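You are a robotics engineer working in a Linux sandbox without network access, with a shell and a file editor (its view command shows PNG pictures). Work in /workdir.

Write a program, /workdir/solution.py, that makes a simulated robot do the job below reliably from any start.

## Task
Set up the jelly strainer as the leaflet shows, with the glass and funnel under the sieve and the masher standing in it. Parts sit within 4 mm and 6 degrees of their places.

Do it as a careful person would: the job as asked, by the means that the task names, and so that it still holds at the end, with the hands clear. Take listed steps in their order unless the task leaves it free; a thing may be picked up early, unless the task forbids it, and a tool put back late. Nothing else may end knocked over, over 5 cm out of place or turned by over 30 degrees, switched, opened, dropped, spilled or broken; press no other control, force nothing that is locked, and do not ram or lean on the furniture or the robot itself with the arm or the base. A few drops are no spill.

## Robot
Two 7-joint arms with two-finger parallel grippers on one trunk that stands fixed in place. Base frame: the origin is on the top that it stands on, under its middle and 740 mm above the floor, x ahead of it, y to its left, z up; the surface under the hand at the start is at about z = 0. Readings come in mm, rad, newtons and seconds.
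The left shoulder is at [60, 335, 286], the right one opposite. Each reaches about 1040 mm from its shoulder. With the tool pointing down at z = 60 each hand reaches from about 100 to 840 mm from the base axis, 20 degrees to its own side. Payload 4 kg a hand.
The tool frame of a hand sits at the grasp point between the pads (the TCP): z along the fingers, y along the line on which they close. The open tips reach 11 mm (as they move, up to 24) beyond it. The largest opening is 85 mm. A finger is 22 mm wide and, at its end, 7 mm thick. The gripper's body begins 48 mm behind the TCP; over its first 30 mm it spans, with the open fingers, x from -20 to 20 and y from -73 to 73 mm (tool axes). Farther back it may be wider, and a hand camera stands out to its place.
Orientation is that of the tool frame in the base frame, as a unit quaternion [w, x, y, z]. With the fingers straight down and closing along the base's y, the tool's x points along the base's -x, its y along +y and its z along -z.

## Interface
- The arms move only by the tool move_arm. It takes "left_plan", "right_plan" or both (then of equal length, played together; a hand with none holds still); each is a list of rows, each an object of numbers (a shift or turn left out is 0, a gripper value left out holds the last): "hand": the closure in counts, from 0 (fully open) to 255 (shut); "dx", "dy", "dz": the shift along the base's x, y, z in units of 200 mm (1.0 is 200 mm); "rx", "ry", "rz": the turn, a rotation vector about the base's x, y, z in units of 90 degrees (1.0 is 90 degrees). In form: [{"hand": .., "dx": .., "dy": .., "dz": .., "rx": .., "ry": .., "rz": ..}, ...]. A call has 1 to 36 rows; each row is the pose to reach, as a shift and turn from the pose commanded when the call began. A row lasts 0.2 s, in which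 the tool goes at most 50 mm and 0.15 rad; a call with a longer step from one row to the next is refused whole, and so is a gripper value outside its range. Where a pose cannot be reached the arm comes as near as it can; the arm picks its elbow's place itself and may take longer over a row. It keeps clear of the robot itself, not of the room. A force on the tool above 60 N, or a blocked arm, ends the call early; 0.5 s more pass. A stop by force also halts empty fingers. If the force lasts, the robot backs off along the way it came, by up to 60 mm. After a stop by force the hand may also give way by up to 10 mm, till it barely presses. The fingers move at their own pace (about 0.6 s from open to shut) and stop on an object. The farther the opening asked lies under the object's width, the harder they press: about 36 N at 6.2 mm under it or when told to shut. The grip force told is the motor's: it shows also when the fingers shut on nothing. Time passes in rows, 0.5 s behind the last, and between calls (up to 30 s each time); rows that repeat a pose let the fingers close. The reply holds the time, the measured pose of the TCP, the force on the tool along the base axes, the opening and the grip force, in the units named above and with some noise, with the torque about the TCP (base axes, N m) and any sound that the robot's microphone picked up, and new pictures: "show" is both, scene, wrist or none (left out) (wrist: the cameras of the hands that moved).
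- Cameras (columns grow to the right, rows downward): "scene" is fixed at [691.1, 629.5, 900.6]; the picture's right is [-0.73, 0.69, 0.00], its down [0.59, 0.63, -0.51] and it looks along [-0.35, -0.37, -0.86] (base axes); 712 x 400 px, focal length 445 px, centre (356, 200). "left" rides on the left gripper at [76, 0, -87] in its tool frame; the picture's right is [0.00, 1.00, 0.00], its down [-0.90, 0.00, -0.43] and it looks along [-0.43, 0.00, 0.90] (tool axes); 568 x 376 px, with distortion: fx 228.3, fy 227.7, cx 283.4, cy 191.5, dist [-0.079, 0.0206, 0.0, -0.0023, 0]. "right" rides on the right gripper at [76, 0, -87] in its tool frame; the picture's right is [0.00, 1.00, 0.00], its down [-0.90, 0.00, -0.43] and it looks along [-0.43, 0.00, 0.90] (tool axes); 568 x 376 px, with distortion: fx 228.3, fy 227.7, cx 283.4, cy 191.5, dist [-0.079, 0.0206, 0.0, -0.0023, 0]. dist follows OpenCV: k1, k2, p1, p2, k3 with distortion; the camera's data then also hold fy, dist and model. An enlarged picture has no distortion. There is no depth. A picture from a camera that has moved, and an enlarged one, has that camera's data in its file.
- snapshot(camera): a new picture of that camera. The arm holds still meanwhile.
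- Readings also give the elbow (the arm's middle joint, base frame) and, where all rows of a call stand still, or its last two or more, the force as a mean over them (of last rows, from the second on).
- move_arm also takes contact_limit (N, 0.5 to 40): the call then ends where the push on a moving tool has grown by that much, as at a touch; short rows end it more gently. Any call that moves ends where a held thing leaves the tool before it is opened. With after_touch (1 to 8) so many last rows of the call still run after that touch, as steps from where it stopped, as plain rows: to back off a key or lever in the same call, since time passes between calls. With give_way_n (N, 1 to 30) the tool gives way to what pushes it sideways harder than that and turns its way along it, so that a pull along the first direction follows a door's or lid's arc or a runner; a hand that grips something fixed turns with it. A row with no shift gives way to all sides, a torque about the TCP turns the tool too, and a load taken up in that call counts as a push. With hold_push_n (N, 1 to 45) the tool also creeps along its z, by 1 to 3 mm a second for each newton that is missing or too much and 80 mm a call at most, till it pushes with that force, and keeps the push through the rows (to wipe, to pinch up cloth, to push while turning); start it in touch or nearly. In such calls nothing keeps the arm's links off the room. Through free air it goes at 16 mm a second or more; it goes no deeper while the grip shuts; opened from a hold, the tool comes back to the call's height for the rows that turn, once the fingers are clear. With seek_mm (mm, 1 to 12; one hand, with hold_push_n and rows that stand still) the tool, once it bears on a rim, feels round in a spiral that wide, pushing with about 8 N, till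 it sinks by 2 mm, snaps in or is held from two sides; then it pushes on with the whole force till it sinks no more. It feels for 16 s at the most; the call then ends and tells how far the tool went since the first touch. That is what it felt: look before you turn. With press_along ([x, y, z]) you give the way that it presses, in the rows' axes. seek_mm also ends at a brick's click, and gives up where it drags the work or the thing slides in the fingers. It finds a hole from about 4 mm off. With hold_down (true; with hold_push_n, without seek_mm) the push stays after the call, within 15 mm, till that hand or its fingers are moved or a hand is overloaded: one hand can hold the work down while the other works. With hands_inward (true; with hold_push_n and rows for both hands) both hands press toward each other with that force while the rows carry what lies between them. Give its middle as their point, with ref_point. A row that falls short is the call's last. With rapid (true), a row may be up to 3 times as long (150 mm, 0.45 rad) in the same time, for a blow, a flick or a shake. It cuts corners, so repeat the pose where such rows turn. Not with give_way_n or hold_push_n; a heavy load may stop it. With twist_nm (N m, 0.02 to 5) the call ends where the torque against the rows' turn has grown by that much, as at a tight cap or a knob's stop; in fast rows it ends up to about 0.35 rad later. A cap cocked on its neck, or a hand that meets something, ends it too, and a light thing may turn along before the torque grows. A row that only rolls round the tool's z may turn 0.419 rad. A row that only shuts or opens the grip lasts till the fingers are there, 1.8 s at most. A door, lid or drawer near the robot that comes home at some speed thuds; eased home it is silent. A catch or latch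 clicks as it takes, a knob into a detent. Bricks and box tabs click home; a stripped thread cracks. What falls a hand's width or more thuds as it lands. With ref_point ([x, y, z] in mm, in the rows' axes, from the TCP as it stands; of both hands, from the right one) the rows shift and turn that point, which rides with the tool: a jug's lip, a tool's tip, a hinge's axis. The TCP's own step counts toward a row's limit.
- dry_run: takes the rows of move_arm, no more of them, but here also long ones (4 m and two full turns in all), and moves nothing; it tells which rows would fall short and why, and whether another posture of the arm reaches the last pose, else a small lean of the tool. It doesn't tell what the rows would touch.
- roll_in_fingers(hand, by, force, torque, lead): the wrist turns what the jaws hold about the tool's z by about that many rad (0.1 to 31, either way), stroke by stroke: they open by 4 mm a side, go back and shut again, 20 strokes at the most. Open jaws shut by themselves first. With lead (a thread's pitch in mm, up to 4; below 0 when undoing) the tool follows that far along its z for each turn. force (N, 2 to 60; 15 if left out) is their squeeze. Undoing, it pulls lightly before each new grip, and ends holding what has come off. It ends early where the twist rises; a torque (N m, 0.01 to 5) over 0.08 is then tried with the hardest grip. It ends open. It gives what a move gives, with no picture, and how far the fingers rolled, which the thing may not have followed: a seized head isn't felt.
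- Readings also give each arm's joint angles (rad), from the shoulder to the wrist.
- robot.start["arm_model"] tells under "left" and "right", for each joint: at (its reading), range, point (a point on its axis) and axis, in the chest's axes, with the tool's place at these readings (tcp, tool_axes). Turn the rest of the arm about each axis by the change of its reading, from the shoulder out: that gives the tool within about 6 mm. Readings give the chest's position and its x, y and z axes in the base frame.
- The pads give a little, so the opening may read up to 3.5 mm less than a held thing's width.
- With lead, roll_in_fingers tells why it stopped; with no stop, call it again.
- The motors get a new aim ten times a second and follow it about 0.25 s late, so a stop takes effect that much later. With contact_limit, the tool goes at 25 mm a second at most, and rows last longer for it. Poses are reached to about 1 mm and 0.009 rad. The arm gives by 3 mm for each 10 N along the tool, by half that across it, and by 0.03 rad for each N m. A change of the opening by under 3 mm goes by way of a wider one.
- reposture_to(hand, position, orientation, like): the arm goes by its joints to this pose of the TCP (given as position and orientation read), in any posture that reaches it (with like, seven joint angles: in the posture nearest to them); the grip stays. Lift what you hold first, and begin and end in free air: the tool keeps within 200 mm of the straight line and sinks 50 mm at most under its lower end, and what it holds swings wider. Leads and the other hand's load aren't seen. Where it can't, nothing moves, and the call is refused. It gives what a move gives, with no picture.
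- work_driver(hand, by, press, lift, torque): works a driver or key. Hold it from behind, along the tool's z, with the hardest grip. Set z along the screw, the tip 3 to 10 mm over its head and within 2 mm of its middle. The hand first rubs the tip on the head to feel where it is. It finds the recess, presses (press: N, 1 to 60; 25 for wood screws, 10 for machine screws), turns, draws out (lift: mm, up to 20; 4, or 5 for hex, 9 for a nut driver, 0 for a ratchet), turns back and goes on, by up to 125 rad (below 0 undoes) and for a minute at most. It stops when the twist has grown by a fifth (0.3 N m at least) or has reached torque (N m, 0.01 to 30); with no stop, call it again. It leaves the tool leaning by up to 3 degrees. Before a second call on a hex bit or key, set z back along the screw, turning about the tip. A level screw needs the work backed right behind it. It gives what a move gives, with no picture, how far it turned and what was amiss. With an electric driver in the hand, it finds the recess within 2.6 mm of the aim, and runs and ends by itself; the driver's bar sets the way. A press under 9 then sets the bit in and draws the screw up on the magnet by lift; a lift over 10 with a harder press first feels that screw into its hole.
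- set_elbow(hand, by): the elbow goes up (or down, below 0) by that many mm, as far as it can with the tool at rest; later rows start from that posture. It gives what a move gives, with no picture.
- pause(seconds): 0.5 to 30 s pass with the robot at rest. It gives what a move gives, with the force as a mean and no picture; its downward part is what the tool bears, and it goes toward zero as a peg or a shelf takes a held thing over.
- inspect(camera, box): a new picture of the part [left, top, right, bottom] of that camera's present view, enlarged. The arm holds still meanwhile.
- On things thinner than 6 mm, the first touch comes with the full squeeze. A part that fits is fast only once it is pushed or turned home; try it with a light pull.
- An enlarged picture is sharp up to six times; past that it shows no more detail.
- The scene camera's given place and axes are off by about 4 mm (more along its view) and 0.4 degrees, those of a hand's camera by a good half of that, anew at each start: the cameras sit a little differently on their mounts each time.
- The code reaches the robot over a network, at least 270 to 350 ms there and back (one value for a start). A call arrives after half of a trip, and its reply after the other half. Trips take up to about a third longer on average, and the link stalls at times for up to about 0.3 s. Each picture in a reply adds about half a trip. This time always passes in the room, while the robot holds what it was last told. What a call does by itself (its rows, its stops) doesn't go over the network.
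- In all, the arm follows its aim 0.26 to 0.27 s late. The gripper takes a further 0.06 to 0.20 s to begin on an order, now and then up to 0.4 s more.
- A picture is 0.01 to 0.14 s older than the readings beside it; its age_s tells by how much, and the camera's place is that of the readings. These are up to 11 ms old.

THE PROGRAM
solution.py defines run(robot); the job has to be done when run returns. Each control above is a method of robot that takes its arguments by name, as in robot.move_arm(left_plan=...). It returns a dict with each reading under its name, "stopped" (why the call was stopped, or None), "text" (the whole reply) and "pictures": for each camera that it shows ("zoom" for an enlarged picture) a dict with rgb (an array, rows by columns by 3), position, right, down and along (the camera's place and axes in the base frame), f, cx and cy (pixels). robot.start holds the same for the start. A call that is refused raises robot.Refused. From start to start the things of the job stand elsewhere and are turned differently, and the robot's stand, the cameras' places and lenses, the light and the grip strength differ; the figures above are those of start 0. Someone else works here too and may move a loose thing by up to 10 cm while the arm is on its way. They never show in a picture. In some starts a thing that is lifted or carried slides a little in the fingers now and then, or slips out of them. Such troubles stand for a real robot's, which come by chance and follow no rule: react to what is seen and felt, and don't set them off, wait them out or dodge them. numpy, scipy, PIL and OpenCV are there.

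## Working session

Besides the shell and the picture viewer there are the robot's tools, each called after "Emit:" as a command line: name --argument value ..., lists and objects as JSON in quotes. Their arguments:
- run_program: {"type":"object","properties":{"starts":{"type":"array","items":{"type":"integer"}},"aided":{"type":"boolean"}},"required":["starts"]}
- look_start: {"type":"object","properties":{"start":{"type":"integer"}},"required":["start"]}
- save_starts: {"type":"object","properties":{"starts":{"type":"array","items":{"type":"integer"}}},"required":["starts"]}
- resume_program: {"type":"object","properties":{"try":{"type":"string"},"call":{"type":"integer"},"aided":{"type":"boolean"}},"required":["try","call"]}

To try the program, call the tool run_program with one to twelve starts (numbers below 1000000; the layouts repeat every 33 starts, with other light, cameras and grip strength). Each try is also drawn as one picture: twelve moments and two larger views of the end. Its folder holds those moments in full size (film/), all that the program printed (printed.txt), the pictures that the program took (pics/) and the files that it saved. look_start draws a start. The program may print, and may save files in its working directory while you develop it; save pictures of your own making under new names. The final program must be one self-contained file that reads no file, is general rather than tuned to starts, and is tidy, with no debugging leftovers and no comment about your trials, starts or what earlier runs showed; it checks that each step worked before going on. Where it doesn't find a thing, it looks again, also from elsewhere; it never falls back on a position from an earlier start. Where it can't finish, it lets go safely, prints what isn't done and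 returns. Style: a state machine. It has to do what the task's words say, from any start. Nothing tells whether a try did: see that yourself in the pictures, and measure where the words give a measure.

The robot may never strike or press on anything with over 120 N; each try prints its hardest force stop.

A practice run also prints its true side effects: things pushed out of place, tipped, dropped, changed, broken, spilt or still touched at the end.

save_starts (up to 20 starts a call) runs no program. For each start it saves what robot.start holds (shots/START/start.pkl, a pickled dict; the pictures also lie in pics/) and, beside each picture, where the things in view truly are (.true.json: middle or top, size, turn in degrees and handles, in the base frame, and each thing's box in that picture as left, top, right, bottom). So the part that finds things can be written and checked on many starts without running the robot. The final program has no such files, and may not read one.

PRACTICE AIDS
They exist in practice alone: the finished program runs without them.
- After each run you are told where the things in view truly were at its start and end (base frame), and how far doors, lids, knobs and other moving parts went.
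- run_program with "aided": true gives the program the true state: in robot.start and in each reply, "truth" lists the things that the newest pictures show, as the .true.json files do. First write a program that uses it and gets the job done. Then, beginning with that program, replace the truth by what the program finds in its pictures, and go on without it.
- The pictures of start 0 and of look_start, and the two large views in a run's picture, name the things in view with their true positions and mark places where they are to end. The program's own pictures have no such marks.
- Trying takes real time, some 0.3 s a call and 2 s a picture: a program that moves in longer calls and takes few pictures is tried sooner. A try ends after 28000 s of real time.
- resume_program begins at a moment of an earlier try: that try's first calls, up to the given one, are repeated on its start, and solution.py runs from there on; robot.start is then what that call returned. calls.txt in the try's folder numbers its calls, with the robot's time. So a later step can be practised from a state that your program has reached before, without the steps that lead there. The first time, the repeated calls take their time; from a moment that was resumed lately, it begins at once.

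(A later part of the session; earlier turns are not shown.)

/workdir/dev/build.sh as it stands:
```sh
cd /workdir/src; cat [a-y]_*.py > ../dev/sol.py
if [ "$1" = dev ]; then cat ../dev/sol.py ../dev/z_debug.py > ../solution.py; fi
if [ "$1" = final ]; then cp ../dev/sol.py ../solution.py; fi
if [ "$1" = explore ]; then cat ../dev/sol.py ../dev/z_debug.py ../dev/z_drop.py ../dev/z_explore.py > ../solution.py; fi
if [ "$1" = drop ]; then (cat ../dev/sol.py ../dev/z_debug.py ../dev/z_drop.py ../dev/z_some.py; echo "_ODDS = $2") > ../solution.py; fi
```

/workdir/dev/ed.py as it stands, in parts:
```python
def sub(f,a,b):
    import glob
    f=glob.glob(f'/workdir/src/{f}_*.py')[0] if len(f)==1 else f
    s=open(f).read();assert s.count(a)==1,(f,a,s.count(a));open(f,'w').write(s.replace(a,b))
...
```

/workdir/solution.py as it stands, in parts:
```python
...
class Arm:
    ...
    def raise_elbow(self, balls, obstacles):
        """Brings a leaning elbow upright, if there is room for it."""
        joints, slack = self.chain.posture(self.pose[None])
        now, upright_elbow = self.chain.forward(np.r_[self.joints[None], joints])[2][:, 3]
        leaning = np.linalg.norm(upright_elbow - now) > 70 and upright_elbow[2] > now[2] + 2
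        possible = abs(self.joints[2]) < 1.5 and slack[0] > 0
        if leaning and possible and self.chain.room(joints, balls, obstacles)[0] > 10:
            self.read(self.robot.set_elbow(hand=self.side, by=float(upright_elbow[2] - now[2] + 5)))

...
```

```bash
cd /workdir; cat src/d_shapes.py src/e_fit.py src/f_find.py
```

```text
# ---------------------------------------------------------------- shapes

class Lathe:
    """A round solid. Its profile of (radius, height) runs outward, up and back inward."""

    def __init__(self, profile, at=(0, 0, 0)):
        self.at = np.array(at, float)
        self.r, self.z = np.array(profile, float).T
        self.dr, self.dz = np.diff(self.r), np.diff(self.z)
        self.dz[self.dz == 0] = 1e-3

    def shifted(self, by):
        return Lathe(np.c_[self.r, self.z], self.at + by)

    def outline(self, eye, spacing):
        """Points on the contours and sharp rims that face the eye, with their directions."""
        eye = eye - self.at
        far, bearing = np.hypot(*eye[:2]) + 1e-6, np.arctan2(eye[1], eye[0])
        limit = self.r[:-1] * self.dz + self.dr * (eye[2] - self.z[:-1])
        sharp = abs(wrap(np.diff(np.arctan2(self.dz, self.dr)))) > 42 * DEG
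        points, directions = [np.zeros((0, 3))], [np.zeros((0, 3))]
        for i in range(1, len(self.dr)):
            count = int(np.clip(2 * np.pi * self.r[i] / spacing, 12, 72))
            angles = np.linspace(0, 2 * np.pi, count, endpoint=False)
            lower, upper = (self.dz[j] * far * np.cos(angles) > limit[j] for j in (i - 1, i))
            angles = bearing + angles[lower | upper if sharp[i - 1] else lower != upper]
            points.append(self.r[i] * heading(angles) + self.z[i] * UP)
            directions.append(heading(angles + np.pi / 2))
        for i in np.flatnonzero(abs(limit) < abs(self.dz) * far):
            for angle in bearing + np.array([-1, 1]) * np.arccos(limit[i] / (self.dz[i] * far)):
                start = self.r[i] * heading(angle) + self.z[i] * UP
                line = along_line(start, self.dr[i] * heading(angle) + self.dz[i] * UP, eye, spacing)
                points.append(line[0])
                directions.append(line[1])
        return np.concatenate(points) + self.at, np.concatenate(directions)

    def hides(self, points, eye):
        start, ray = (points - self.at)[..., None], unit(eye - points)[..., None]
        level, climb = self.r[:-1] * self.dz + self.dr * (start[:, 2] - self.z[:-1]), self.dr * ray[:, 2]
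        a = self.dz ** 2 * (ray[:, :2] ** 2).sum(1) - climb ** 2 + 1e-12
        b = self.dz ** 2 * (ray[:, :2] * start[:, :2]).sum(1) - climb * level
        c = self.dz ** 2 * (start[:, :2] ** 2).sum(1) - level ** 2
        root = np.sqrt(np.maximum(b * b - a * c, 0))
        distance = np.array([root - b, -root - b]) / a
        share = (start[:, 2] + distance * ray[:, 2] - self.z[:-1]) / self.dz
        crossed = (root > 1e-3 * self.dz ** 2) & (distance > 1) & (share > 0) & (share < 1)
        return crossed.any((0, 2))


class Brick:
    """A box between two corners."""

    def __init__(self, low, high):
        self.bounds = np.sort(np.array([low, high], float), axis=0)

    def outline(self, eye, spacing):
        facing, lines = np.array([eye < self.bounds[0], eye > self.bounds[1]]), []
        for along, a, b in ((0, 1, 2), (1, 2, 0), (2, 0, 1)):
            for i, j in ((0, 0), (0, 1), (1, 0), (1, 1)):
                if facing[i, a] or facing[j, b]:
                    start = self.bounds[0].copy()
                    start[[a, b]] = self.bounds[i, a], self.bounds[j, b]
                    span = np.eye(3)[along] * (self.bounds[1] - self.bounds[0])
                    lines.append(along_line(start, span, eye, spacing))
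        return tuple(np.concatenate(column) for column in zip(*lines))

    def hides(self, points, eye):
        distances = (self.bounds[:, None] - points) / (unit(eye - points) + 1e-12)
        return np.maximum(distances.min(0).max(1), 0) + 1 < distances.max(0).min(1)


class Wires:
    """Straight edges, each given by its two ends."""

    def __init__(self, ends):
        self.ends = np.array(ends, float)

    def outline(self, eye, spacing):
        lines = [along_line(start, end - start, eye, spacing / 2) for start, end in self.ends]
        return tuple(np.concatenate(column) for column in zip(*lines))

    def hides(self, points, eye):
        return np.zeros(len(points), bool)


def along_line(start, span, eye, spacing):
    count = int(np.clip(np.linalg.norm(np.cross(span, unit(eye - start - span / 2))) / spacing + 0.5, 0, 30))
    return start + (np.arange(count)[:, None] + 0.5) / max(count, 1) * span, np.tile(unit(span), (count, 1))


def ring(radius, height, count=12):
    return radius * heading(np.arange(count) * 2 * np.pi / count) + height * UP


@dataclass(frozen=True, eq=False, repr=False)
class Kind:
    """What one kind of thing looks like."""
    name: str
    pieces: list        # its solids
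    radius: float
    height: float
    tint: str           # its colour, as a key of TINTS
    body: np.ndarray    # points that show that colour
    around: np.ndarray  # points that do not
    period: float = 0   # the turn after which it looks the same; 0 if it is round
    lying: float = 0    # the lean at which it rests on its side; 0 if it does not

    @property
    def middle(self):
        return self.height / 2 * UP

    def hull(self, margin=0.0):
        return np.r_[ring(self.radius + margin, -margin / 2), ring(self.radius + margin, self.height + margin / 2)]

    @cached_property
    def skin(self):
        """Points all over a thing that is made of round solids."""
        rings = [piece.at + ring(r, z, 4 * int(r / 16 + 1)) for piece in self.pieces
                 for r0, z0, dr, dz in zip(piece.r, piece.z, piece.dr, piece.dz) if dz > 0.1
                 for r, z in np.linspace((r0, z0), (r0 + dr, z0 + dz), int(dz / 20) + 2)]
        return np.unique(np.concatenate(rings).round(1), axis=0)

    def resting(self, lean):
        """Its pose on the table at this lean, with its middle over the origin."""
        pose = frame(axes=Rotation.from_rotvec((0, lean, 0)).as_matrix()) @ frame(-self.middle)
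        return frame(-place(pose, self.skin)[:, 2].min() * UP) @ pose

    def on_its_side(self):
        """Points that show its colour when it lies on its side, and points that do not."""
        pose, steps = self.resting(self.lying), np.arange(-126, 127, 14)
        grid = table_grid(steps, steps).reshape(-1, 3) + place(pose, self.middle)
        apart = np.linalg.norm(grid[:, None, :2] - place(pose, self.skin)[:, :2], axis=-1).min(1)
        core = self.middle + (self.skin[::len(self.skin) // 60 * 2 + 1] - self.middle) * (0.5, 0.5, 0.85)
        return place(pose, core), grid[(apart > 16) & (apart < 30)]


TRIPOD = ring(70, 0, 3)
BLOCK_HOLES = np.array([(-50, 0, 8), (0, 0, 8), (50, 0, 8)], float)
FOOT_PLATE, SOCKET_TOP, LEG_SHOULDER = 13.0, 47.0, 178.0
FUNNEL_LEDGE, SIEVE_FLANGE, SIEVE_FLOOR = 14.0, 69.0, 3.8

FOOT = Kind(
    "foot",
    [Lathe([(0, 0), (86, 0), (86, 10), (0, 10)])]
    + [Lathe([(11.5, 13), (11.5, SOCKET_TOP), (6, SOCKET_TOP), (6, 13)], at) for at in TRIPOD],
    86, 47, "blue", np.r_[ring(20, 10, 6), ring(50, 10), ring(76, 10)], ring(105, 0), 120 * DEG)
HOOP = Kind(
    "hoop",
    [Lathe([(52, 0), (56, 0), (56, 16), (49, 16), (49, 0), (52, 0)])]
    + [Lathe([(11, 0), (11, 10), (4.6, 10), (4.6, 0)], at) for at in TRIPOD],
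    81, 16, "blue", ring(52.5, 15, 24), np.r_[ring(25, 0), ring(95, 0, 6)], 120 * DEG)
FUNNEL = Kind(
    "funnel",
    [Lathe([(19, 0), (21, 0), (21, 14), (27, 14), (40, 36), (40, 46), (37, 46), (37, 36), (18.2, 15),
            (17.5, 0), (19, 0)])],
    40, 46, "red", np.r_[ring(33, 46), ring(22, 46, 6)], ring(70, 25), lying=62 * DEG)
GLASS = Kind(
    "glass",
    [Lathe([(0, 0), (26, 0), (28, 4), (28, 62), (25.5, 71), (25.5, 78), (22.5, 78), (22.5, 70), (25, 4)])],
    28, 78, "white", np.r_[ring(19, 15, 6), ring(20, 42, 6), ring(21, 72, 8)], ring(62, 39), lying=90 * DEG)
SIEVE = Kind(
    "sieve",
    [Lathe([(0, 0), (25, 0), (44, 52), (48, 69), (55, 69), (55, 72), (48, 72), (48, 84), (45, 84), (45, 69),
            (41.5, 52), (22.3, 3.5), (0, 3.5)])],
    55, 84, "grey", np.r_[ring(39, 84), ring(20, 84, 6)], ring(85, 50), lying=67 * DEG)
MASHER = Kind(
    "masher",
    [Lathe([(0, 0), (21, 0), (24, 21), (21.5, 38), (11, 59), (11, 96), (15, 106.5), (15, 116), (8, 122),
            (0, 122)])],
    24, 122, "beech", np.r_[ring(16, 22, 8), ring(5, 60, 3), ring(5, 85, 3), ring(8, 110, 3)], ring(50, 10),
    lying=95 * DEG)
LEG = Kind(
    "leg",
    [Lathe([(0, 0), (4.6, 0), (6, 2), (6, LEG_SHOULDER), (4, LEG_SHOULDER), (4, 191), (1.5, 197),
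            (0, 197)])],
    6, 197, "white", np.linspace((0, 0, 5), (0, 0, 175), 18), ring(20, 90), lying=90 * DEG)
BLOCK = Kind(
    "leg block", [Brick((-80, -35, 0), (80, 35, 38))],
    88, 38, "brown", corners((-70, -35, 0, 35, 70), (-25, 0, 25), (38,)),
    np.r_[corners((-60, 0, 60), (-62, 62), (19,)), corners((-105, 105), (-15, 15), (19,))], np.pi)
SHEET = np.array([(-210, -95, 3), (210, -95, 3), (210, 52, 264), (-210, 52, 264)], float)
LEAFLET = Kind(
    "leaflet", [Wires(np.stack([SHEET, np.roll(SHEET, 1, axis=0)], 1))],
    230, 265, "paper", np.linspace(np.linspace((-190, -86, 20), (190, -86, 20), 7),
                                   np.linspace((-190, 38, 240), (190, 38, 240), 7), 4).reshape(-1, 3),
    np.r_[corners((-180, -90, 0, 90, 180), (-120,), (0,)), corners((-240, 240), (-100, -60), (0,))], 2 * np.pi)
QUINCE = Kind("quince", [], 48, 92, "yellow", np.r_[ring(24, 42), ring(8, 60, 3)], ring(75, 42))

# ---------------------------------------------------------------- fitting shapes to pictures

EDGE_CHANNELS = np.array([[1.5, -1.5, 0], [0, -1.5, 1.5], [1 / 3, 1 / 3, 1 / 3]], np.float32)


def nudged(pose, pivot, change):
    """The pose shifted along and turned about the axes of the pivot frame."""
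    move = frame(change[:3], Rotation.from_rotvec(change[3:]).as_matrix())
    return pivot @ move @ np.linalg.inv(pivot) @ pose


def visible_outline(view, pieces, pose, others, step=4.0):
    """The outline's points in sight, about step pixels apart, and their directions."""
    eye = view.camera[:3, 3]
    local_eye = place(np.linalg.inv(pose), eye)
    spacing = step * np.linalg.norm(local_eye) / view.picture["f"]
    points, directions = (np.concatenate(column) for column in
                          zip(*(piece.outline(local_eye, spacing) for piece in pieces)))
    points, directions = place(pose, points), directions @ pose[:3, :3].T
    seen = view.sample(view.unhidden, view.project(points)[None])[0] > 0.5
    for solids, where in [(pieces, pose)] + list(others):
        inverse = np.linalg.inv(where)
        for solid in solids:
            seen &= ~solid.hides(place(inverse, points), place(inverse, eye))
    return points[seen], directions[seen]


def edges_across(view, points, directions, pivot, reach):
    """For each outline point: how it moves across itself with the pose, and the edges on that line."""
    pixels = view.project(points)
    normals = unit(view.project(points + 0.1 * directions) - pixels)[:, ::-1] * (1, -1)
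    axes = pivot[:3, :3].T
    motions = np.concatenate([np.broadcast_to(axes[:, None], (3,) + points.shape),
                              np.cross(axes[:, None], points - pivot[:3, 3])])
    slopes = ((view.project(points + 1e-3 * motions) - pixels) * normals).sum(-1).T / 1e-3
    line = pixels[:, None] + np.arange(-reach - 2, reach + 3)[:, None] * normals[:, None]
    colours = view.sample(view.smooth, line) @ EDGE_CHANNELS.T
    contrast = np.linalg.norm(colours[:, 2:] - colours[:, :-2], axis=-1)
    before, here, after = contrast[:, :-2], contrast[:, 1:-1], contrast[:, 2:]
    peak = (here > before) & (here >= after) & (view.sample(view.unhidden, line)[:, 2:-2] > 0.5)
    nearby = cv2.dilate(here, np.ones((1, 9), np.uint8))
    faint = 0.06 * colours[:, 2:-2, 2] + 1
    strength = peak * here ** 2 / (here ** 2 + faint ** 2) * np.sqrt(here / (nearby + 1e-9))
    offsets = np.arange(-reach, reach + 1) + peak * 0.5 * (after - before) / (2 * here - before - after + 1e-9)
    return slopes, strength, offsets


@dataclass
class Fit:
    pose: np.ndarray
    match: float = 0.0  # the share of the outline in sight that lies on edges
    points: int = 0


def best_of(fits):
    return max(fits, key=lambda fit: fit.match)


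def fit_outline(views, pieces, guess, spread, pivot=None, others=()):
    """The pose near the guess at which the outline lies best on the pictures' edges.

    The spread tells how far off the guess may be, along and about the axes of the pivot.
    """
    pivot, spread = guess if pivot is None else pivot, np.array(spread, float)
    change = np.zeros(6)
    if spread[5] > 0.4:  # so wide a turn is searched in thirds
        starts = [nudged(guess, pivot, spread * (0, 0, 0, 0, 0, turn)) for turn in (0, 1.15, -1.15)]
        return best_of(fit_outline(views, pieces, start, spread * (1, 1, 1, 1, 1, 0.4), pivot, others)
                       for start in starts)

    def measure(reach):
        pose, found = nudged(guess, pivot, change * spread), []
        moved_pivot = pivot @ frame((change * spread)[:3])
        for view in views:
            points, directions = visible_outline(view, pieces, pose, others)
            if len(points) >= 8:
                glare = view.sample(view.glare, view.project(points)[None])[0].min(-1)
                found.append((*edges_across(view, points, directions, moved_pivot, reach), glare))
        if not found:
            raise Setback("nothing of it is in sight")
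        slopes, strength, offsets, glare = (np.concatenate(column) for column in zip(*found))
        return slopes * spread, strength, offsets, glare

    dice, reach = np.random.default_rng(0), 70
    trials = dice.uniform(-1.8, 1.8, (300 * np.count_nonzero(spread), 6)) * (spread > 0)
    trials *= np.linspace(0, 1, len(trials))[:, None] ** 0.25
    try:
        for blur in (4.0, 2.0, 1.0):
            slopes, strength, _, _ = measure(reach)
            blur = np.clip(0.15 * (trials @ slopes.T).std(), 0.8, blur)
            field = np.exp(grey_dilation(np.log(strength + 1e-4), mode="nearest",
                                         structure=-0.5 * (np.arange(-10, 11)[None] / blur) ** 2))
            for _ in range(np.count_nonzero(spread) - 1):
                columns = np.clip(((trials - change) @ slopes.T).round().astype(int) + reach, 0, 2 * reach)
                scores = field[np.arange(len(slopes)), columns].mean(1) - 0.006 * (trials ** 2).sum(1)
                elite = trials[np.argsort(-scores)[:len(trials) // 20]]
                a, b, c = elite[dice.integers(len(elite), size=(3, len(trials) - len(elite)))]
                trials = np.r_[elite, a + dice.uniform(0, 0.9, (len(a), 1)) * (b - c)]
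            change = elite[0]
        for width in (2.0, 1.4, 1.0, 1.0):
            slopes, strength, offsets, glare = measure(6)
            weights = strength * np.exp(-0.5 * (offsets / width) ** 2)
            best = np.arange(len(slopes)), weights.argmax(1)
            weighted = slopes.T * weights[best] / 4
            change = change + np.linalg.solve(weighted @ slopes + np.eye(6), weighted @ offsets[best] - change)
    except Setback:
        return Fit(guess)
    match = np.average(weights[best], weights=1 - 0.8 * glare)
    return Fit(nudged(guess, pivot, change * spread), match, len(slopes))


def fit_held(views, kind, guess):
    """The pose of a part in the fingers of the first view's hand, where it may have slid down or swung."""
    tool = views[0].tool
    best = fit_outline(views, kind.pieces, guess, (1, 0.7, 0.5, 0.005, 0.01, 0.01), tool)
    bar = best.match + 0.06
    for drop, swing in product((0, 7, 14, 21, 28), (0, 0.2, -0.2)):
        start = frame(-drop * UP) @ nudged(guess, tool, np.array([0, 0, 0, 0, swing, 0]))
        fit = fit_outline(views, kind.pieces, start, (3.5, 1, 3, 0.02, 0.07, 0.03), tool)
        if fit.match > bar and fit.points > 0.7 * best.points:
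            best, bar = fit, fit.match
    return best


def fit_fallen(views, kind, guess, others=()):
    """The pose of a part that may stand or lie in any way near the guess."""
    def fit(start, shift, swing):
        spread = (shift, shift, shift * (1 + kind.height / 200), swing, swing, kind.period * swing)
        return fit_outline(views, kind.pieces, start, spread, start @ frame(kind.middle), others)

    def refined(start):
        return fit(fit(start, 5, 0.08).pose, 2, 0.03)

    def merit(one):  # a pose counts less for what it buries in other things
        whole = sum(len(visible_outline(view, kind.pieces, one.pose, ())[0]) for view in views)
        return one.match * min(one.points / (whole + 1), 0.95) ** 0.3

    spot = upright(*place(guess, kind.middle)[:2], 4, yaw_of(guess))
    attitudes = [(lean, turn) for lean in (0, np.pi) for turn in np.arange(0, kind.period or 0.1, 40 * DEG)]
    attitudes += [(kind.lying, turn) for turn in np.arange(12) * 30 * DEG if kind.lying]
    starts = [guess] + [spot @ upright(0, 0, 0, turn) @ kind.resting(lean) for lean, turn in attitudes]
    rough = sorted((fit(start, 7, 0.15) for start in starts), key=merit)
    best = max((refined(one.pose) for one in rough[-4:]), key=merit)
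    if kind is LEG:  # its shaft fits either way round, and anywhere along itself
        starts = [nudged(best.pose, best.pose @ frame(kind.middle), np.array([0, 0, slide, flip, 0, 0]))
                  for slide, flip in product((-36, -18, 0, 18, 36), (0, np.pi))]
        best = max([best] + [refined(fit(start, 5, 0.15).pose) for start in starts], key=merit)
    return best


def calibrate(views, mount, guesses):
    """The camera's true mount and the foot's pose, from where the foot seems to be in several views."""
    fits = [fit_outline([view], FOOT.pieces, guess, (4, 4, 3, 0.01, 0.01, 0.03))
            for view, guess in zip(views, guesses)]
    marks = np.r_[TRIPOD + SOCKET_TOP * UP, ring(60, FOOT_PLATE, 3) * (-1, -1, 1)]
    seen = [view.project(place(fit.pose, marks)) for view, fit in zip(views, fits)]
    spread = np.array([3, 3, 3, 0.006, 0.006, 0.006, 30, 30, 0.3])

    def unpack(values):
        x, y, yaw = (values * spread)[6:] + np.r_[guesses[0][:2, 3], yaw_of(guesses[0])]
        return nudged(mount, mount, (values * spread)[:6]), upright(x, y, 0, yaw)

    def misses(values):
        trial_mount, foot = unpack(values)
        pixels = [View(view.picture, view.tool @ trial_mount).project(place(foot, marks)) for view in views]
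        return np.r_[np.ravel(np.subtract(pixels, seen)), 0.5 * values]

    solution = least_squares(misses, np.zeros(9))
    return unpack(solution.x) + (np.sqrt(np.mean(solution.fun ** 2)),)

# ---------------------------------------------------------------- finding things on the table

# Lower and upper bounds of redness, blueness and brightness, counted from the table's own.
TINTS = {
    "table": ((-0.06, -0.1, -0.7), (0.07, 0.07, 0.5)),
    "blue": ((-9, 0.33, -9), (-0.24, 9, 9)),
    "red": ((0.45, -9, -9), (9, 9, 9)),
    "white": ((-0.3, 0.07, -0.2), (-0.06, 0.33, 9)),
    "grey": ((-0.27, 0.16, -1.5), (-0.08, 0.4, 0.2)),
    "beech": ((0.032, -0.26, -9), (0.22, -0.02, 9)),
    "brown": ((0.068, -0.2, -9), (0.3, 0.11, 0.0)),
    "paper": ((-0.17, 0.0, -9), (-0.035, 0.22, 0.1)),
    "yellow": ((-0.2, -9, -9), (0.15, -0.27, 9)),
}
# Shade and warm light redden the table too; for the woods, so much of all three counts as redness.
REDNESS = {"beech": (1, 0, 0.125), "brown": (1, 0.9, 0)}
CELL = 5.0
TABLE = table_grid(np.arange(-220, 900, CELL), np.arange(-900, 900, CELL))


def peak(values):
    return np.unravel_index(values.argmax(), values.shape)


def tinted(colours, tint):
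    low, high = np.array(TINTS[tint], np.float32)
    if tint in REDNESS:
        colours = np.dstack([colours @ np.array(REDNESS[tint], np.float32), colours[..., 1:]])
    inside = np.minimum(colours - low, high - colours) / np.array([0.04, 0.04, 0.2], np.float32)
    return np.clip(inside + 0.5, 0, 1).prod(-1)


class Survey:
    """What a set of wide views tells about where things stand."""

    def __init__(self, views):
        self.views, self.layers = views, {}

    def layer(self, tint, height):
        """For each place at this height: the share of the views that show the tint there."""
        if (tint, height) not in self.layers:
            votes, voters = 0.0, 0.2
            for view in self.views:
                pixels = view.project(TABLE + height * UP)
                seen = view.sample(view.unhidden, pixels)
                votes = votes + seen * view.sample(tinted(view.colour - view.table_colour, tint), pixels)
                voters = voters + seen
            self.layers[tint, height] = votes / voters
        return self.layers[tint, height]

    def wood(self, share):
        """Where so many of the views show the table top, without specks and small gaps."""
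        cells = cv2.morphologyEx(np.uint8(self.layer("table", 0) > share), cv2.MORPH_OPEN, np.ones((5, 5)))
        return cv2.morphologyEx(cells, cv2.MORPH_CLOSE, np.ones((21, 21)))

    @cached_property
    def inland(self):
        """How far each place lies inside the hull of the robot's stand and the table top round it."""
        stand = np.uint8((abs(TABLE[..., 0] - 20) < 40) & (abs(TABLE[..., 1]) < 380))
        stretches = cv2.findContours(self.wood(0.3) | stand, cv2.RETR_EXTERNAL, cv2.CHAIN_APPROX_SIMPLE)[0]
        top = cv2.fillConvexPoly(stand, cv2.convexHull(max(stretches, key=cv2.contourArea)), 1)
        return CELL * cv2.distanceTransform(top, cv2.DIST_L2, 3)

    @property
    def bare(self):
        """How far the bare table top reaches round each place."""
        return np.minimum(CELL * cv2.distanceTransform(self.wood(0.4), cv2.DIST_L2, 3), self.inland - 40)

    def clutter(self, taken):
        """Low solids for the wide patches of the table that are neither bare nor taken."""
        untaken = clearance(taken, TABLE[:, :, None], 0) > 15
        cells = np.uint8(untaken & (self.layer("table", 0) < 0.3) & (self.inland > 20))
        cells = cv2.morphologyEx(cells, cv2.MORPH_OPEN, np.ones((2, 2)))
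        cells = cv2.morphologyEx(cells, cv2.MORPH_CLOSE, np.ones((15, 15))) * untaken
        radii = CELL * cv2.distanceTransform(cells, cv2.DIST_L2, 3) * (np.linalg.norm(TABLE, axis=-1) < 850)
        while radii.max() > 60:
            centre, radius = TABLE[peak(radii)], radii.max()
            radii[np.linalg.norm(TABLE - centre, axis=-1) < radius] = 0
            yield Slab(frame(centre), 100, radius=radius)

    def share(self, tint, points):
        return np.mean([np.roll(self.layer(tint, 20 * round(z / 20)), (-round(x / CELL), -round(y / CELL)), (0, 1))
                        for x, y, z in points], axis=0)

    def candidates(self, kind, taken, count, lying=False):
        """The places, outside the taken ones, where the colours look most like this kind."""
        body, around = kind.on_its_side() if lying else (kind.body, kind.around)
        period = np.pi if lying else kind.period
        yaws = np.arange(0, period, 7.5 * DEG) if period >= np.pi else [0.0]
        stances = [upright(0, 0, height, yaw) for yaw in yaws for height in ((0, 15) if lying else (0,))]
        scores = np.array([self.share(kind.tint, place(stance, body))
                           - self.share(kind.tint, place(stance, around)) for stance in stances])
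        possible = np.linalg.norm(TABLE, axis=-1) < 820 if kind is LEAFLET else self.inland > 0.7 * kind.radius
        best = scores.max(0) * possible
        room = clearance(taken, TABLE[:, :, None] + (40 if lying else 5) * UP, 0)
        best[room < np.clip(kind.radius - 10, 5, 20)] = 0
        for _ in range(count):
            cell = peak(best)
            if best[cell] < 0.15:
                break
            pose = frame(TABLE[cell]) @ stances[scores[:, cell[0], cell[1]].argmax()]
            yield pose @ kind.resting(kind.lying) if lying else pose, best[cell]
            best[np.linalg.norm(TABLE - TABLE[cell], axis=-1) < 60] = 0

    def nearest_views(self, kind, guess):
        """The three views that show a thing best."""
        def merit(view):
            seen = view.sample(view.unhidden, view.project(place(guess, kind.body))[None]).mean()
            return seen ** 2 / np.linalg.norm(view.camera[:3, 3] - guess[:3, 3])

        return sorted(self.views, key=merit)[-3:]

    def confirm(self, kind, guess):
        """The mean of an upright outline's fits in the views that show the place best."""
        shift, turn = 6 + kind.radius / 25, 24 / kind.radius if kind.period >= np.pi else kind.period / 3.4
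        fits = [fit_outline([view], kind.pieces, guess, (shift, shift, 0, 0, 0, turn))
                for view in self.nearest_views(kind, guess)]
        fits = sorted((fit for fit in fits if fit.points), key=lambda fit: fit.match * np.sqrt(fit.points))
        if not fits:
            return Fit(guess)
        match = np.average([fit.match for fit in fits], weights=[fit.points for fit in fits])
        return Fit(fits[-1].pose, match, fits[-1].points)

    def fits(self, kind, taken, known, hints, others):
        """Fits at the known and the likely places, and how well the colour speaks for each.

        If hints is None the thing stands on the table; else it may be at a hint, or lie anywhere.
        """
        guesses = [] if kind is LEG else list(self.candidates(kind, taken, 8 if kind is LEAFLET else 3))
        guesses = [(pose, 0.5) for pose in known] + guesses
        if hints is None:
            return [(self.confirm(kind, guess), colour) for guess, colour in guesses]
        guesses = guesses[:3] + [(hint, 0.5) for hint in hints]
        if kind.lying:
            guesses += self.candidates(kind, taken, 3, lying=True)
        return [(fit_fallen(self.nearest_views(kind, guess), kind, guess, others), colour)
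                for guess, colour in guesses]

    def find(self, kind, taken, known, doubted, hints, others):
        """The likeliest pose of this kind, or None. Each doubt about a place halves its rating."""
        best, best_rating = None, 0.01
        for fit, colour in self.fits(kind, taken, known, hints, others):
            rating = colour * fit.match ** 2 / 2 ** sum(gap(fit.pose, pose) < 25 for pose in doubted)
            if rating > best_rating:
                best, best_rating = fit.pose, rating
        return best

    def wall(self, outward):
        """How far to this side the table meets a wall; infinite if none is in sight."""
        strip = table_grid(np.arange(120, 480, CELL), outward * np.arange(200, 1200, CELL))
        seen = warm = wood = np.zeros(strip.shape[:2], bool)
        for view in self.views:
            pixels = view.project(strip)
            shown = view.sample(view.unhidden - view.glare.max(-1), pixels) > 0.5
            colour = view.sample(view.colour, pixels) - view.table_colour
            seen, warm = seen | shown, warm | shown & (colour[..., 0] + 0.1 * colour[..., 2].clip(0) > -0.045)
            wood = wood | shown & (tinted(colour, "table") > 0.5)
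        seen, warm, wood = (cells.sum(0).reshape(-1, 4).mean(1) * CELL for cells in (seen, warm, wood))
        bands = np.flatnonzero(seen >= 60)
        last_warm, last_wood = (bands[some[bands] > 0.1 * seen[bands]].max(initial=-1) for some in (warm, wood))
        return 200 + 4 * CELL * (min(last_wood, last_warm) + 1) if (bands > last_warm).sum() >= 8 else np.inf
```

```bash
cd /workdir/dev; cat ed.py story.py around.sh z_debug.py z_drop.py z_some.py mockfall.py; ls ../runs | tail -3
```

```text
def sub(f,a,b):
    import glob
    f=glob.glob(f'/workdir/src/{f}_*.py')[0] if len(f)==1 else f
    s=open(f).read();assert s.count(a)==1,(f,a,s.count(a));open(f,'w').write(s.replace(a,b))
def between(f,a,b,new):
    import glob
    f=glob.glob(f'/workdir/src/{f}_*.py')[0] if len(f)==1 else f
    s=open(f).read();i=s.index(a);j=s.index(b,i);open(f,'w').write(s[:i]+new+s[j:])
import re,sys,glob,numpy as np
def num(s): return ','.join(f'{float(x):.0f}' for x in s.split())
for d in sorted(glob.glob(f'/workdir/runs/{int(sys.argv[1]):03d}_start{sys.argv[2] if sys.argv[2:] else "*"}')):
    print('==',d.split('/')[-1],end='');on=False;st=''
    for l in open(d+'/log.txt'):
        m=re.match(r'\[(\d+) \d+\] ([A-Z_]+) (.*)',l)
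        if m and m[2]=='DROP': print('\n'+m[1],'DROP',m[3].split('[')[0],num(m[3].split('[')[1][:-1]),end=' | ');on=True
        elif m and m[2] in('SETBACK','REFUSED'):
            if m[3]!='the held thing left the tool': print(('' if on else '\n')+f'<{m[1]} {st[:3]}: '+re.sub(r'the |; the comm.*|stopped in ','',m[3])[:70]+'>',end=' ')
            on=True
        elif m:
            if m[2]=='APPROACH' and st=='CHECK': on=False
            st=m[2]
        if 'Error' in l: print(l.strip())
        m=re.search(r'fit (\d+) (\S+) .*?m([\d.]+) n(\d+) \[(.*?)\] d \[(.*?)\] \[(.*?)\] lean (\S+) ?(E\[(.*?)\] (\d+))?',l)
        if m and on and (m[2]!='foot' or float(m[3])<.6):
            print(f"{st[:3]}{m[1]}{'f'*(m[2]=='foot')} m{m[3][1:]} l{float(m[8]):.0f}"+(f"/{m[11]} e{np.linalg.norm(np.array(m[10].split(),float)):.0f}" if m[9] else ' e?')+(f" @{num(m[5])}" if st=='EXAMINE' else f" d{np.linalg.norm(np.array(m[6].split(),float)):.0f}"),end='; ')
    print()
# usage: around.sh run start pattern before after [width]
grep -B$4 -A$5 -m${7:-1} -E "$3" /workdir/runs/$(printf %03d $1)_start$2/log.txt | sed -E "${Q:-s/ q \[[^]]*\]//}; s/ +/ /g; s/stopped in row ([0-9]+) \((left|right) hand\): /r\1 /; s/; the commanded pose is now the measured one//; s/the force on the tool changed by as much as was asked/TOUCH/; s/cpu [0-9]+//; s/\{.contact_limit.: ([0-9]+)\}/cl\1/; s/,//g" | cut -c1-${6:-150}


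# ---- development logging
import pickle, time as _time, traceback
np.set_printoptions(precision=2, suppress=True, linewidth=200)
_LOG = open('log.txt', 'w'); _S = dict(t=0, n=0, truth=[], fits=[], job=None)
def log(*a): print(f"[{_S['n']} {_S['t']:.0f}]", *a, file=_LOG, flush=True)
class Spy:
    def __init__(s, r): s._r = r; s.start = r.start; s.Refused = r.Refused
    def __getattr__(s, name):
        f = getattr(s._r, name)
        def g(**k):
            try: r = f(**k)
            except s.Refused as e:
                log('REFUSED', name, e); raise
            _S['n'] += 1; _S['t'] = r.get('time', _S['t'])
            if r.get('truth'): _S['truth'] = r['truth']
            if name in ('move_arm', 'reposture_to', 'set_elbow'):
                h = k.get('hand') or ('left' if 'left_plan' in k else 'right')
                extra = {a: b for a, b in r.items() if a not in s.start and a not in ('stopped', 'text', 'truth') and 'mean' not in a and 'allow' not in a and 'stopped' not in a}
                if name == 'move_arm':
                    row = k[h + '_plan'][-1]; aim = _S['job'].team.arms[h == 'right'].aim[:3, 3] + 200 * np.array([row['dx'], row['dy'], row['dz']])
                    _S.setdefault('moves', []).append((_S['n'], h, len(k[h + '_plan']), k.get('contact_limit'), r['stopped'], aim, r[h + '_position'], r['text']))
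                log('   ', name[:4], h[0], len(k.get(h + '_plan', [])), {a: b for a, b in k.items() if a in ('contact_limit', 'seek_mm')} or '', r[h + '_position'], 'F', r[h + '_contact_force'], 'w', r[h + '_gripper_width'], r[h + '_grip_force'], 'q', np.array(r[h + '_joint angles']), r['stopped'] or '', extra or '')
                head = r['text'].split('time:')[0].strip()
                if len(head) > 60 and 'as much as was asked' not in head: log('      TEXT', head[:400].replace('\n', ' '))
            return r
        return g
_fit = fit_outline
def fit_outline(views, pieces, guess, spread, pivot=None, others=()):
    return _note(_fit(views, pieces, guess, spread, pivot, others), views, pieces, guess, spread, pivot, others)
_held = fit_held
def fit_held(views, kind, guess):
    _S['quiet'] = 1; f = _held(views, kind, guess); _S['quiet'] = 0
    return _note(f, views, kind.pieces, guess, (1, 0.7, 0.5, 0.005, 0.01, 0.01), views[0].tool, ())
_fallen = fit_fallen
def fit_fallen(views, kind, guess, others=()):
    _S['quiet'] = 1; f = _fallen(views, kind, guess, others); _S['quiet'] = 0
    if views and 'dist' in views[0].picture: _S.setdefault('wide', []).append(f"{kind.name[:3]}{place(f.pose, kind.middle).round().astype(int).tolist()}l{lean_of(f.pose) / DEG:.0f}:{f.match:.2f}".replace(' ', ''))
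    return _note(f, views, kind.pieces, guess, (0,) * 6, None, others) if views else f
def _note(f, views, pieces, guess, spread, pivot, others):
    if 'dist' not in views[0].picture and not _S.get('quiet'):
        name = next((k.name for k in (FOOT, HOOP, FUNNEL, GLASS, SIEVE, MASHER, LEG, BLOCK) if k.pieces[0] is pieces[0]), '?')
        d = f.pose @ np.linalg.inv(guess); mid = place(f.pose, next((k.middle for k in (FOOT, HOOP, FUNNEL, GLASS, SIEVE, MASHER, LEG, BLOCK) if k.name == name), UP))
        log('  fit', len(_S['fits']), name, f'm{f.match:.2f} n{f.points}', f.pose[:3, 3], 'd', f.pose[:3, 3] - guess[:3, 3], Rotation.from_matrix(d[:3, :3]).as_rotvec() / DEG, f'lean {lean_of(f.pose) / DEG:.1f}', *[f"E{(mid - t['centre']).round(1)} {t['tilt']:.0f}" for t in _S['truth'] if t['name'].endswith(name) and np.linalg.norm(t['centre'] - mid) < 40])
        v = views[0]; ser = lambda ps: [(type(p).__name__, p.__dict__) for p in ps]
        _S['fits'].append(dict(name=name, call=_S['n'], view=(v.picture, v.camera, v.tool, v.opening), views=[(v.picture, v.camera, v.tool, v.opening) for v in views], pieces=ser(pieces), guess=guess, spread=spread, pivot=pivot, others=[(ser(p), w) for p, w in others], pose=f.pose, match=f.match, truth=_S['truth']))
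    return f
_cal = calibrate
def calibrate(views, mount, guess):
    r = _cal(views, mount, guess); D = np.linalg.inv(mount) @ r[0]
    log('  calib', D[:3, 3], Rotation.from_matrix(D[:3, :3]).as_rotvec() / DEG, r[1][:3, 3], 'miss', round(r[2], 2)); return r
_stock = Bench.take_stock
def _ts(self, survey, *a):
    _S.setdefault('surveys', []).append([(v.picture, v.camera, v.tool, v.opening) for v in survey.views])
    r = _stock(self, survey, *a)
    log('  stock', {k.name: (*p[:2, 3].round().astype(int).tolist(), round(yaw_of(p) / DEG)) for k, p in self.poses.items()}, len(self.clutter), survey.wall(1), survey.wall(-1))
    if _S.get('wide'): log('  wide', *_S.pop('wide'))
    return r
Bench.take_stock = _ts
def _wrap(name):
    f = getattr(Job, name)
    def g(self):
        log(name.upper(), self.step.kind.name if self.step else '', f'cpu {_time.process_time():.0f}')
        try: return f(self)
        except Setback as e:
            log('SETBACK', e); raise
    setattr(Job, name, g)
for _s in State:
    if _s is not State.DONE: _wrap(_s.name.lower())
def run(robot):
    try:
        _S['job'] = Job(Spy(robot)); _S['job'].run()
    except Exception:
        log(traceback.format_exc()); print(traceback.format_exc()[-600:])
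    pickle.dump(dict(fits=_S['fits'], surveys=_S.get('surveys'), moves=_S.get('moves')), open('fits.pkl', 'wb'))

# ---- development: let parts go in mid-carry to practise the recovery
import os
_dice = np.random.default_rng()
def _let_go(self):
    arm = self.arm; play = arm.play
    def short(tools, opening=None, **o):
        del arm.play
        k = int(_dice.integers(1, min(len(tools), 30)))
        rows = []
        for tool in tools[:k + 3]:
            rows.append(dict(zip(("dx", "dy", "dz", "rx", "ry", "rz"), np.r_[(tool[:3, 3] - arm.aim[:3, 3]) / 200, Rotation.from_matrix(tool[:3, :3] @ arm.aim[:3, :3].T).as_rotvec() / (np.pi / 2)].tolist())))
        rows[k]['hand'] = max(0, int(255 * (1 - (arm.opening + 5) / 85)))
        log('DROP', self.step.kind.name, k, len(tools), tools[k][:3, 3])
        r = arm.robot.move_arm(**{arm.side + '_plan': rows}); arm.read(r); arm.aim = arm.tool if r['stopped'] else tool
        arm.set_opening(0)
        return 'the held thing left the tool'
    arm.play = short
_carry0 = Job.carry
def _carry(self):
    i = STEPS.index(self.step)
    if i not in _S.setdefault('tried', set()):
        _S['tried'].add(i)
        if _dice.uniform() < _ODDS[i]: _let_go(self)
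    return _carry0(self)
Job.carry = _carry
from mock import *
def fall(a):
    n,i,lean,*at=a;T=trial(n,-1);rng=np.random.default_rng(n*10+i);step=STEPS[i];k=step.kind
    R=Fake(n);J=R.job=Job(R);B=J.bench
    B.built={s:s.seat for s in STEPS[:i]};B.stocked=B.stocked[:max(0,min(3,4-i))];B.poses={a:b[0] for a,b in T.items() if a in B.sought() and a is not k}
    src=T[BLOCK if k is LEG else k][0][:3,3]
    for _ in range(999):
        c=src+rng.uniform(0,1)*(T[FOOT][0][:3,3]-src)+rng.normal(0,70,3);p=upright(c[0],c[1],0,rng.uniform(0,7))@k.resting(lean*DEG if lean else k.lying)
        if clearance(B.obstacles()+[Rod((60,y,0),(60,y,99),50) for y in(330,-330)],place(p,k.skin),0)>.5 and c[0]>0:break
    if at: p=[f for f in data(*at)['fits'] if f['name']==k.name][-1]['pose']
    T[k]=[p];B.upset[k]=[]
    sol.fit_fallen=lambda v,k,g,o:Fit(g,.9*bool(v),99)
    used=[];g=J.grasp;lg=J.let_go
    def grasp(): used.append(J.arm.side[0]+f'{J.arm.pose[4]/DEG:.0f}');return g()
    def let_go(b): used.append(f'>{J.arm.pose[4]/DEG:.0f}');lg(b);T[k]=[frame(2*UP)@B.poses[k]]
    J.grasp=grasp;J.let_go=let_go;ns=J.next_step;J.next_step=lambda:State.DONE if step in B.built else ns()
    sh=J.team.shove
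    def shove(kind):
        t=time.time();r=sh(kind)
        if r: used.append(f'S{r[0].side[0]}{r[1][4]/DEG:.0f}{r[2][:2].round()}t{time.time()-t:.0f}');T[k]=[frame(r[2]-unit(r[2])*15)@T[k][0]]
        return r
    J.team.shove=shove;sol.PATIENCE=6
    for arm in J.team.free:arm.calibrated=True
    o=io.StringIO();t=time.time()
    with contextlib.redirect_stdout(o):J.run()
    return f"{n} {k.name}{i} {'OK' if step in B.built else 'FAIL'} {c[:2].round()} {yaw_of(p)/DEG:.0f} {' '.join(used)} cpu{time.time()-t:.0f} "+o.getvalue().replace(f'lay_down: the {k.name} had to be put down for a new grip\n','').replace('\n','; ')[:90]
if __name__=='__main__':
    from multiprocessing import Pool
    with Pool(2) as P:
        for r in P.imap(fall,eval(sys.argv[1])):print(r,flush=True)
040_start22
040_start5
040_start8
```

```bash
cd /workdir/dev; python - <<'E'
from ed import *
sub('c',"by=float(upright_elbow[2] - now[2] + 5)))","by=min(float(upright_elbow[2] - now[2] + 5), 400)))")
E
sh build.sh final; awk 'length>120' ../solution.py; wc -l ../solution.py; for s in 0 5 10 14; do python story.py 40 $s | cut -c1-1500; done
```

```text
1956 ../solution.py
== 040_start0
131 DROP leg 5 16  533,387,412 | AUD42 m.89 l1/0 e2 d0; AUD43 m.73 l0/0 e1 d2; AUD44 m.67 l0/0 e1 d0; AUD45 m.72 l0/0 e1 d0; EXA46 m.87 l100/99 e1 @514,379,48; APP47 m.71 l100/99 e2 d0; GRA48 m.64 l100/99 e2 d0; LAY49 m.56 l89/89 e2 d1; <177 LAY: leg had to be put down for a new grip> AUD52 m.93 l1/0 e2 d0; AUD53 m.71 l0/0 e1 d2; AUD54 m.61 l0/0 e1 d0; AUD55 m.71 l0/0 e1 d0; EXA56 m.84 l90/90 e0 @277,300,6; APP57 m.71 l90/90 e1 d1; GRA58 m.66 l90/90 e2 d0; INS59 m.83 l2/2 e1 d4; CHE61 m.85 l0/0 e2 d1; 
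238 DROP hoop 3 12  154,116,187 | AUD69 m.92 l1/0 e2 d0; AUD70 m.70 l0/0 e1 d2; AUD71 m.69 l0/0 e1 d0; AUD72 m.69 l0/0 e1 d0; AUD73 m.71 l0/0 e1 d0; EXA74 m.81 l0/0 e13 @169,164,1; APP75 m.79 l0/0 e14 d1; APP76 m.57 l0/0 e14 d1; APP77 m.53 l0/0 e14 d1; APP78 m.79 l0/0 e14 d1; GRA79 m.80 l0/0 e14 d0; INS80 m.67 l1/3 e12 d2; CHE82 m.72 l0/0 e13 d0; 
320 DROP masher 9 11  429,172,373 | AUD92 m.90 l1/0 e2 d0; AUD93 m.63 l0/0 e1 d2; AUD94 m.00 l0/0 e1 d0; AUD95 m.76 l0/0 e1 d0; AUD96 m.77 l0/0 e1 d0; AUD97 m.75 l1/0 e13 d1; AUD98 m.58 l0/0 e0 d2; AUD99f m.53 l0/0 e1 d2; AUD101 m.62 l0/0 e1 d0; EXA102 m.72 l98 e? @354,210,37; <351 SHO: masher is out of reach> EXA103 m.42 l176 e? @421,204,131; <374 SHO: masher is out of reach> EXA104 m.47 l84 e? @485,122,3; <395 SHO: masher is out of reach> EXA105 m.41 l7 e? @428,183,-3; <416 SHO: masher is out of reach> EXA106 m.55 l95 e? @437,102,37; <437 SHO: masher is out of reach> EXA107 m.48 l162 e? @460,160,133; <460 SHO: masher is out of reach> EXA108 m.48 l96 e? @423,216,12; <481 SHO: masher is out of reach> EXA109 m.44 l11 e? @430,185,1; <503 SHO: masher is out of reach> EXA110 m.42 l95 e? @496,128,35; <524 SHO: masher is out of reach> EXA111 m.49 l178 e? @449,179,107; <546 SHO: masher is out of reach> EXA112 m.66 l6 e? @430,181,-0; <568 SHO: masher is out of reach> 
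== 040_start5
49 DROP glass 5 15  578,428,279 | EXA20 m.74 l92/92 e1 @625,458,28; APP21 m.52 l92/92 e1 d0; GRA22 m.53 l92/92 e1 d0; LAY23 m.56 l90/91 e0 d1; <97 LAY: glass had to be put down for a new grip> EXA24 m.62 l91/92 e1 @353,92,27; APP25 m.75 l91/92 e1 d0; GRA26 m.75 l91/92 e2 d0; INS27 m.73 l1/1 e0 d2; CHE29 m.59 l0/0 e1 d0; 
174 DROP leg 2 8  439,246,291 | AUD39 m.81 l0/0 e1 d1; AUD40 m.73 l0/0 e1 d1; EXA41 m.79 l4/4 e1 @455,224,9; APP42 m.79 l4/4 e1 d0; GRA43 m.82 l4/4 e1 d0; INS44 m.87 l0/0 e1 d1; CHE46 m.92 l0/0 e1 d0; 
240 DROP leg 12 15  254,400,298 | AUD51 m.92 l0/0 e1 d0; AUD52 m.70 l0/0 e1 d1; AUD53 m.82 l0/0 e1 d0; EXA54 m.78 l106/105 e1 @248,391,54; <266 SHO: leg is out of reach> EXA55 m.77 l105/105 e0 @248,391,54; <287 SHO: leg is out of reach> EXA56 m.77 l106/105 e1 @248,391,54; <308 SHO: leg is out of reach> EXA57 m.77 l106/105 e1 @248,391,54; <329 SHO: leg is out of reach> EXA58 m.79 l106/105 e1 @247,391,54; <352 SHO: leg is out of reach> EXA59 m.79 l106/105 e1 @248,391,55; <373 SHO: leg is out of reach> EXA60 m.78 l105/105 e1 @248,391,54; <395 SHO: leg is out of reach> EXA61 m.83 l105/105 e1 @248,392,53; <417 SHO: leg is out of reach> EXA62 m.79 l106/105 e1 @248,391,55; <438 SHO: leg is out of reach> EXA63 m.78 l106/105 e0 @248,391,55; <459 SHO: leg is out of reach> EXA64 m.81 l106/105 e1 @248,391,54; <480 SHO: leg is out of reach> 
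== 040_start10
43 DROP glass 3 9  213,314,185 | EXA20 m.75 l92/92 e1 @195,277,29; APP21 m.54 l92/92 e1 d0; GRA22 m.54 l92/92 e1 d0; LAY23 m.61 l90/89 e2 d1; <90 LAY: glass had to be put down for a new grip> EXA24 m.64 l93/92 e2 @408,-188,29; APP25 m.47 l93/92 e1 d2; GRA26 m.44 l93/92 e2 d2; INS27 m.66 l1/1 e1 d3; CHE29 m.64 l0/0 e1 d1; 
146 DROP funnel 1 12  124,463,117 | AUD34 m.58 l0/0 e1 d1; EXA35 m.63 l62/62 e0 @125,482,18; APP36 m.84 l62/62 e1 d1; GRA37 m.58 l62/62 e1 d0; INS38 m.86 l0/0 e2 d1; CHE40 m.86 l0/0 e2 d1; 
220 DROP leg 4 8  327,285,291 | AUD48f m.58 l0/0 e1 d1; AUD50 m.54 l2/0 e2 d2; AUD51 m.82 l0/0 e1 d3; AUD52 m.81 l0/0 e1 d0; EXA53 m.57 l88 e? @461,460,-0; <248 SHO: leg is out of reach> EXA54 m.43 l90 e? @538,430,12; <270 SHO: leg is out of reach> EXA55 m.69 l88 e? @446,251,1; <292 SHO: leg is out of reach> EXA56 m.40 l90 e? @449,247,43; <313 SHO: leg is out of reach> EXA57 m.56 l89 e? @484,428,-1; <335 SHO: leg is out of reach> EXA58 m.34 l167 e? @616,715,238; <358 EXA: leg is not where it was> EXA59 m.31 l105 e? @584,805,38; <380 EXA: leg is not where it was> EXA60 m.42 l86 e? @387,322,4; <401 SHO: leg is out of reach> EXA61 m.55 l87 e? @462,460,0; <423 SHO: leg is out of reach> EXA62 m.41 l82 e? @371,339,-9; <447 SHO: leg is out of reach> EXA63 m.79 l0/0 e1 @444,402,9; APP64 m.89 l0/0 e1 d0; GRA65 m.77 l0/0 e1 d0; INS66 m.86 l0/1 e1 d0; CHE68 m.86 l0/0 e1 d0; 
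<494 APP: leg is not where it was> AUD70f m.58 l0/0 e1 d1; AUD72 m.55 l2/0 e2 d2; AUD73 m.81 l0/0 e1 d3; AUD74 m.77 l0/0 e1 d0; AUD75 m.88 l0/0 e1 d0; APP76 m.17 l1 e? d15; <517 APP: leg is not where it was> APP77 m.18 l0 e? d22; <535 APP: leg is not where it was> APP78 m.14 l0 e? d8; <553 APP: leg is not where it was> APP79 m.11 l0 e? d4; <571 APP: leg is not where it was> APP80 m.12 l0 e? d2; <589 APP: leg is not where it was> APP81 m.21 l1 e? d8; <607 APP: leg is not where it was> APP82 m.19 l0 e? d6; <625 APP: leg is not where it was> APP83 m.14 l0 e? d10; <643 APP: leg is not where it was> APP84 m.09 l0 e? d2; <661 APP: leg is not where it was> APP85 m.11 l0 e? d4; <679 APP: leg is not where it was> APP86 m.10 l0 e? d3; <697 APP: leg is not where it was> 
== 040_start14
82 DROP leg 4 9  455,304,290 | AUD32 m.82 l2/0 e1 d0; AUD33 m.72 l0/0 e1 d1; EXA34 m.83 l90/90 e0 @520,211,7; APP35 m.91 l90/90 e1 d1; GRA36 m.83 l90/90 e1 d0; LAY37 m.71 l90/90 e2 d1; <128 LAY: leg had to be put down for a new grip> AUD40 m.83 l2/0 e1 d0; AUD41 m.72 l0/0 e1 d1; EXA42 m.82 l90/90 e0 @525,50,6; APP43 m.16 l90 e? d2; <157 APP: leg is not where it was> EXA44 m.86 l90/90 e1 @429,62,5; APP45 m.66 l90/90 e2 d2; GRA46 m.74 l90/90 e1 d2; INS47 m.89 l4/0 e6 d8; <198 INS: leg stopped 28 mm short of its seat> INS50 m.68 l5/5 e5 d8; CHE52 m.89 l0/0 e2 d0; 
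260 DROP hoop 12 15  307,271,326 | AUD68f m.55 l0/0 e1 d1; AUD70 m.36 l0 e? d3; AUD71 m.20 l0 e? d2; AUD72 m.84 l0/0 e1 d0; AUD73 m.78 l0/0 e1 d0; AUD74 m.81 l0/0 e1 d0; AUD75f m.54 l0/0 e1 d1; AUD77 m.30 l1 e? d2; AUD78 m.15 l1 e? d2; AUD79f m.50 l0/0 e1 d1; AUD80f m.59 l0/0 e1 d2; AUD81 m.39 l0 e? d1; AUD82 m.24 l1 e? d3; AUD83f m.51 l0/0 e1 d0; AUD84f m.58 l0/0 e1 d0; AUD85 m.20 l0 e? d2; <292 AUD: no longer seen in place: funnel> EXA86 m.66 l62/62 e1 @367,416,17; APP87 m.78 l62/62 e1 d1; GRA88 m.59 l62/62 e1 d0; LAY89 m.84 l0/0 e1 d2; <338 LAY: funnel had to be put down for a new grip> AUD92 m.29 l2 e? d3; AUD93 m.82 l0/0 e1 d0; AUD94 m.83 l0/0 e2 d1; AUD95 m.82 l0/0 e1 d0; AUD98 m.28 l0 e? d1; AUD99f m.57 l0/0 e1 d2; AUD100f m.58 l0/0 e1 d2; AUD101 m.29 l1 e? d3; AUD102f m.59 l0/0 e1 d1; AUD104 m.32 l0 e? d2; <372 AUD: no longer seen in place: glass> EXA105 m.64 l92/93 e1 @328,347,41; APP106 m.57 l92/93 e1 d0; GRA107 m.41 l92/93 e2 d2; LAY108 m.59 l0/1 e2 d2; <414 LAY: glass had to be put down for a new grip> AUD111 m.83 l0/0 e1 d0; AUD112 m.80 l0/0 e1 d1; AUD113 m.84 l0/0 e1 d0; EXA114 m.66 l0/0 e1 @159,143,0; <445 SHO: glass had to be pushed to where it can be gripped> AUD117 m.81 l0/0 e1 d0; AUD118 m.82 l0/0 e1 d1; AUD119 m.85 l0/0 e1 d0; EXA120 m.61 l0/0 e1 @73,142,-0; <479 SHO: glass had to be pushed to where it can be gripped> AUD123 m.82 l0/0 e1 d0; AUD124 m.81 l0/0 e1 d1; AUD125 m.85 l0/0 e1 d0; EXA126 m.61 l0/0 e1 @-62,140,0; <514 SHO: glass had to be pushed to 
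```

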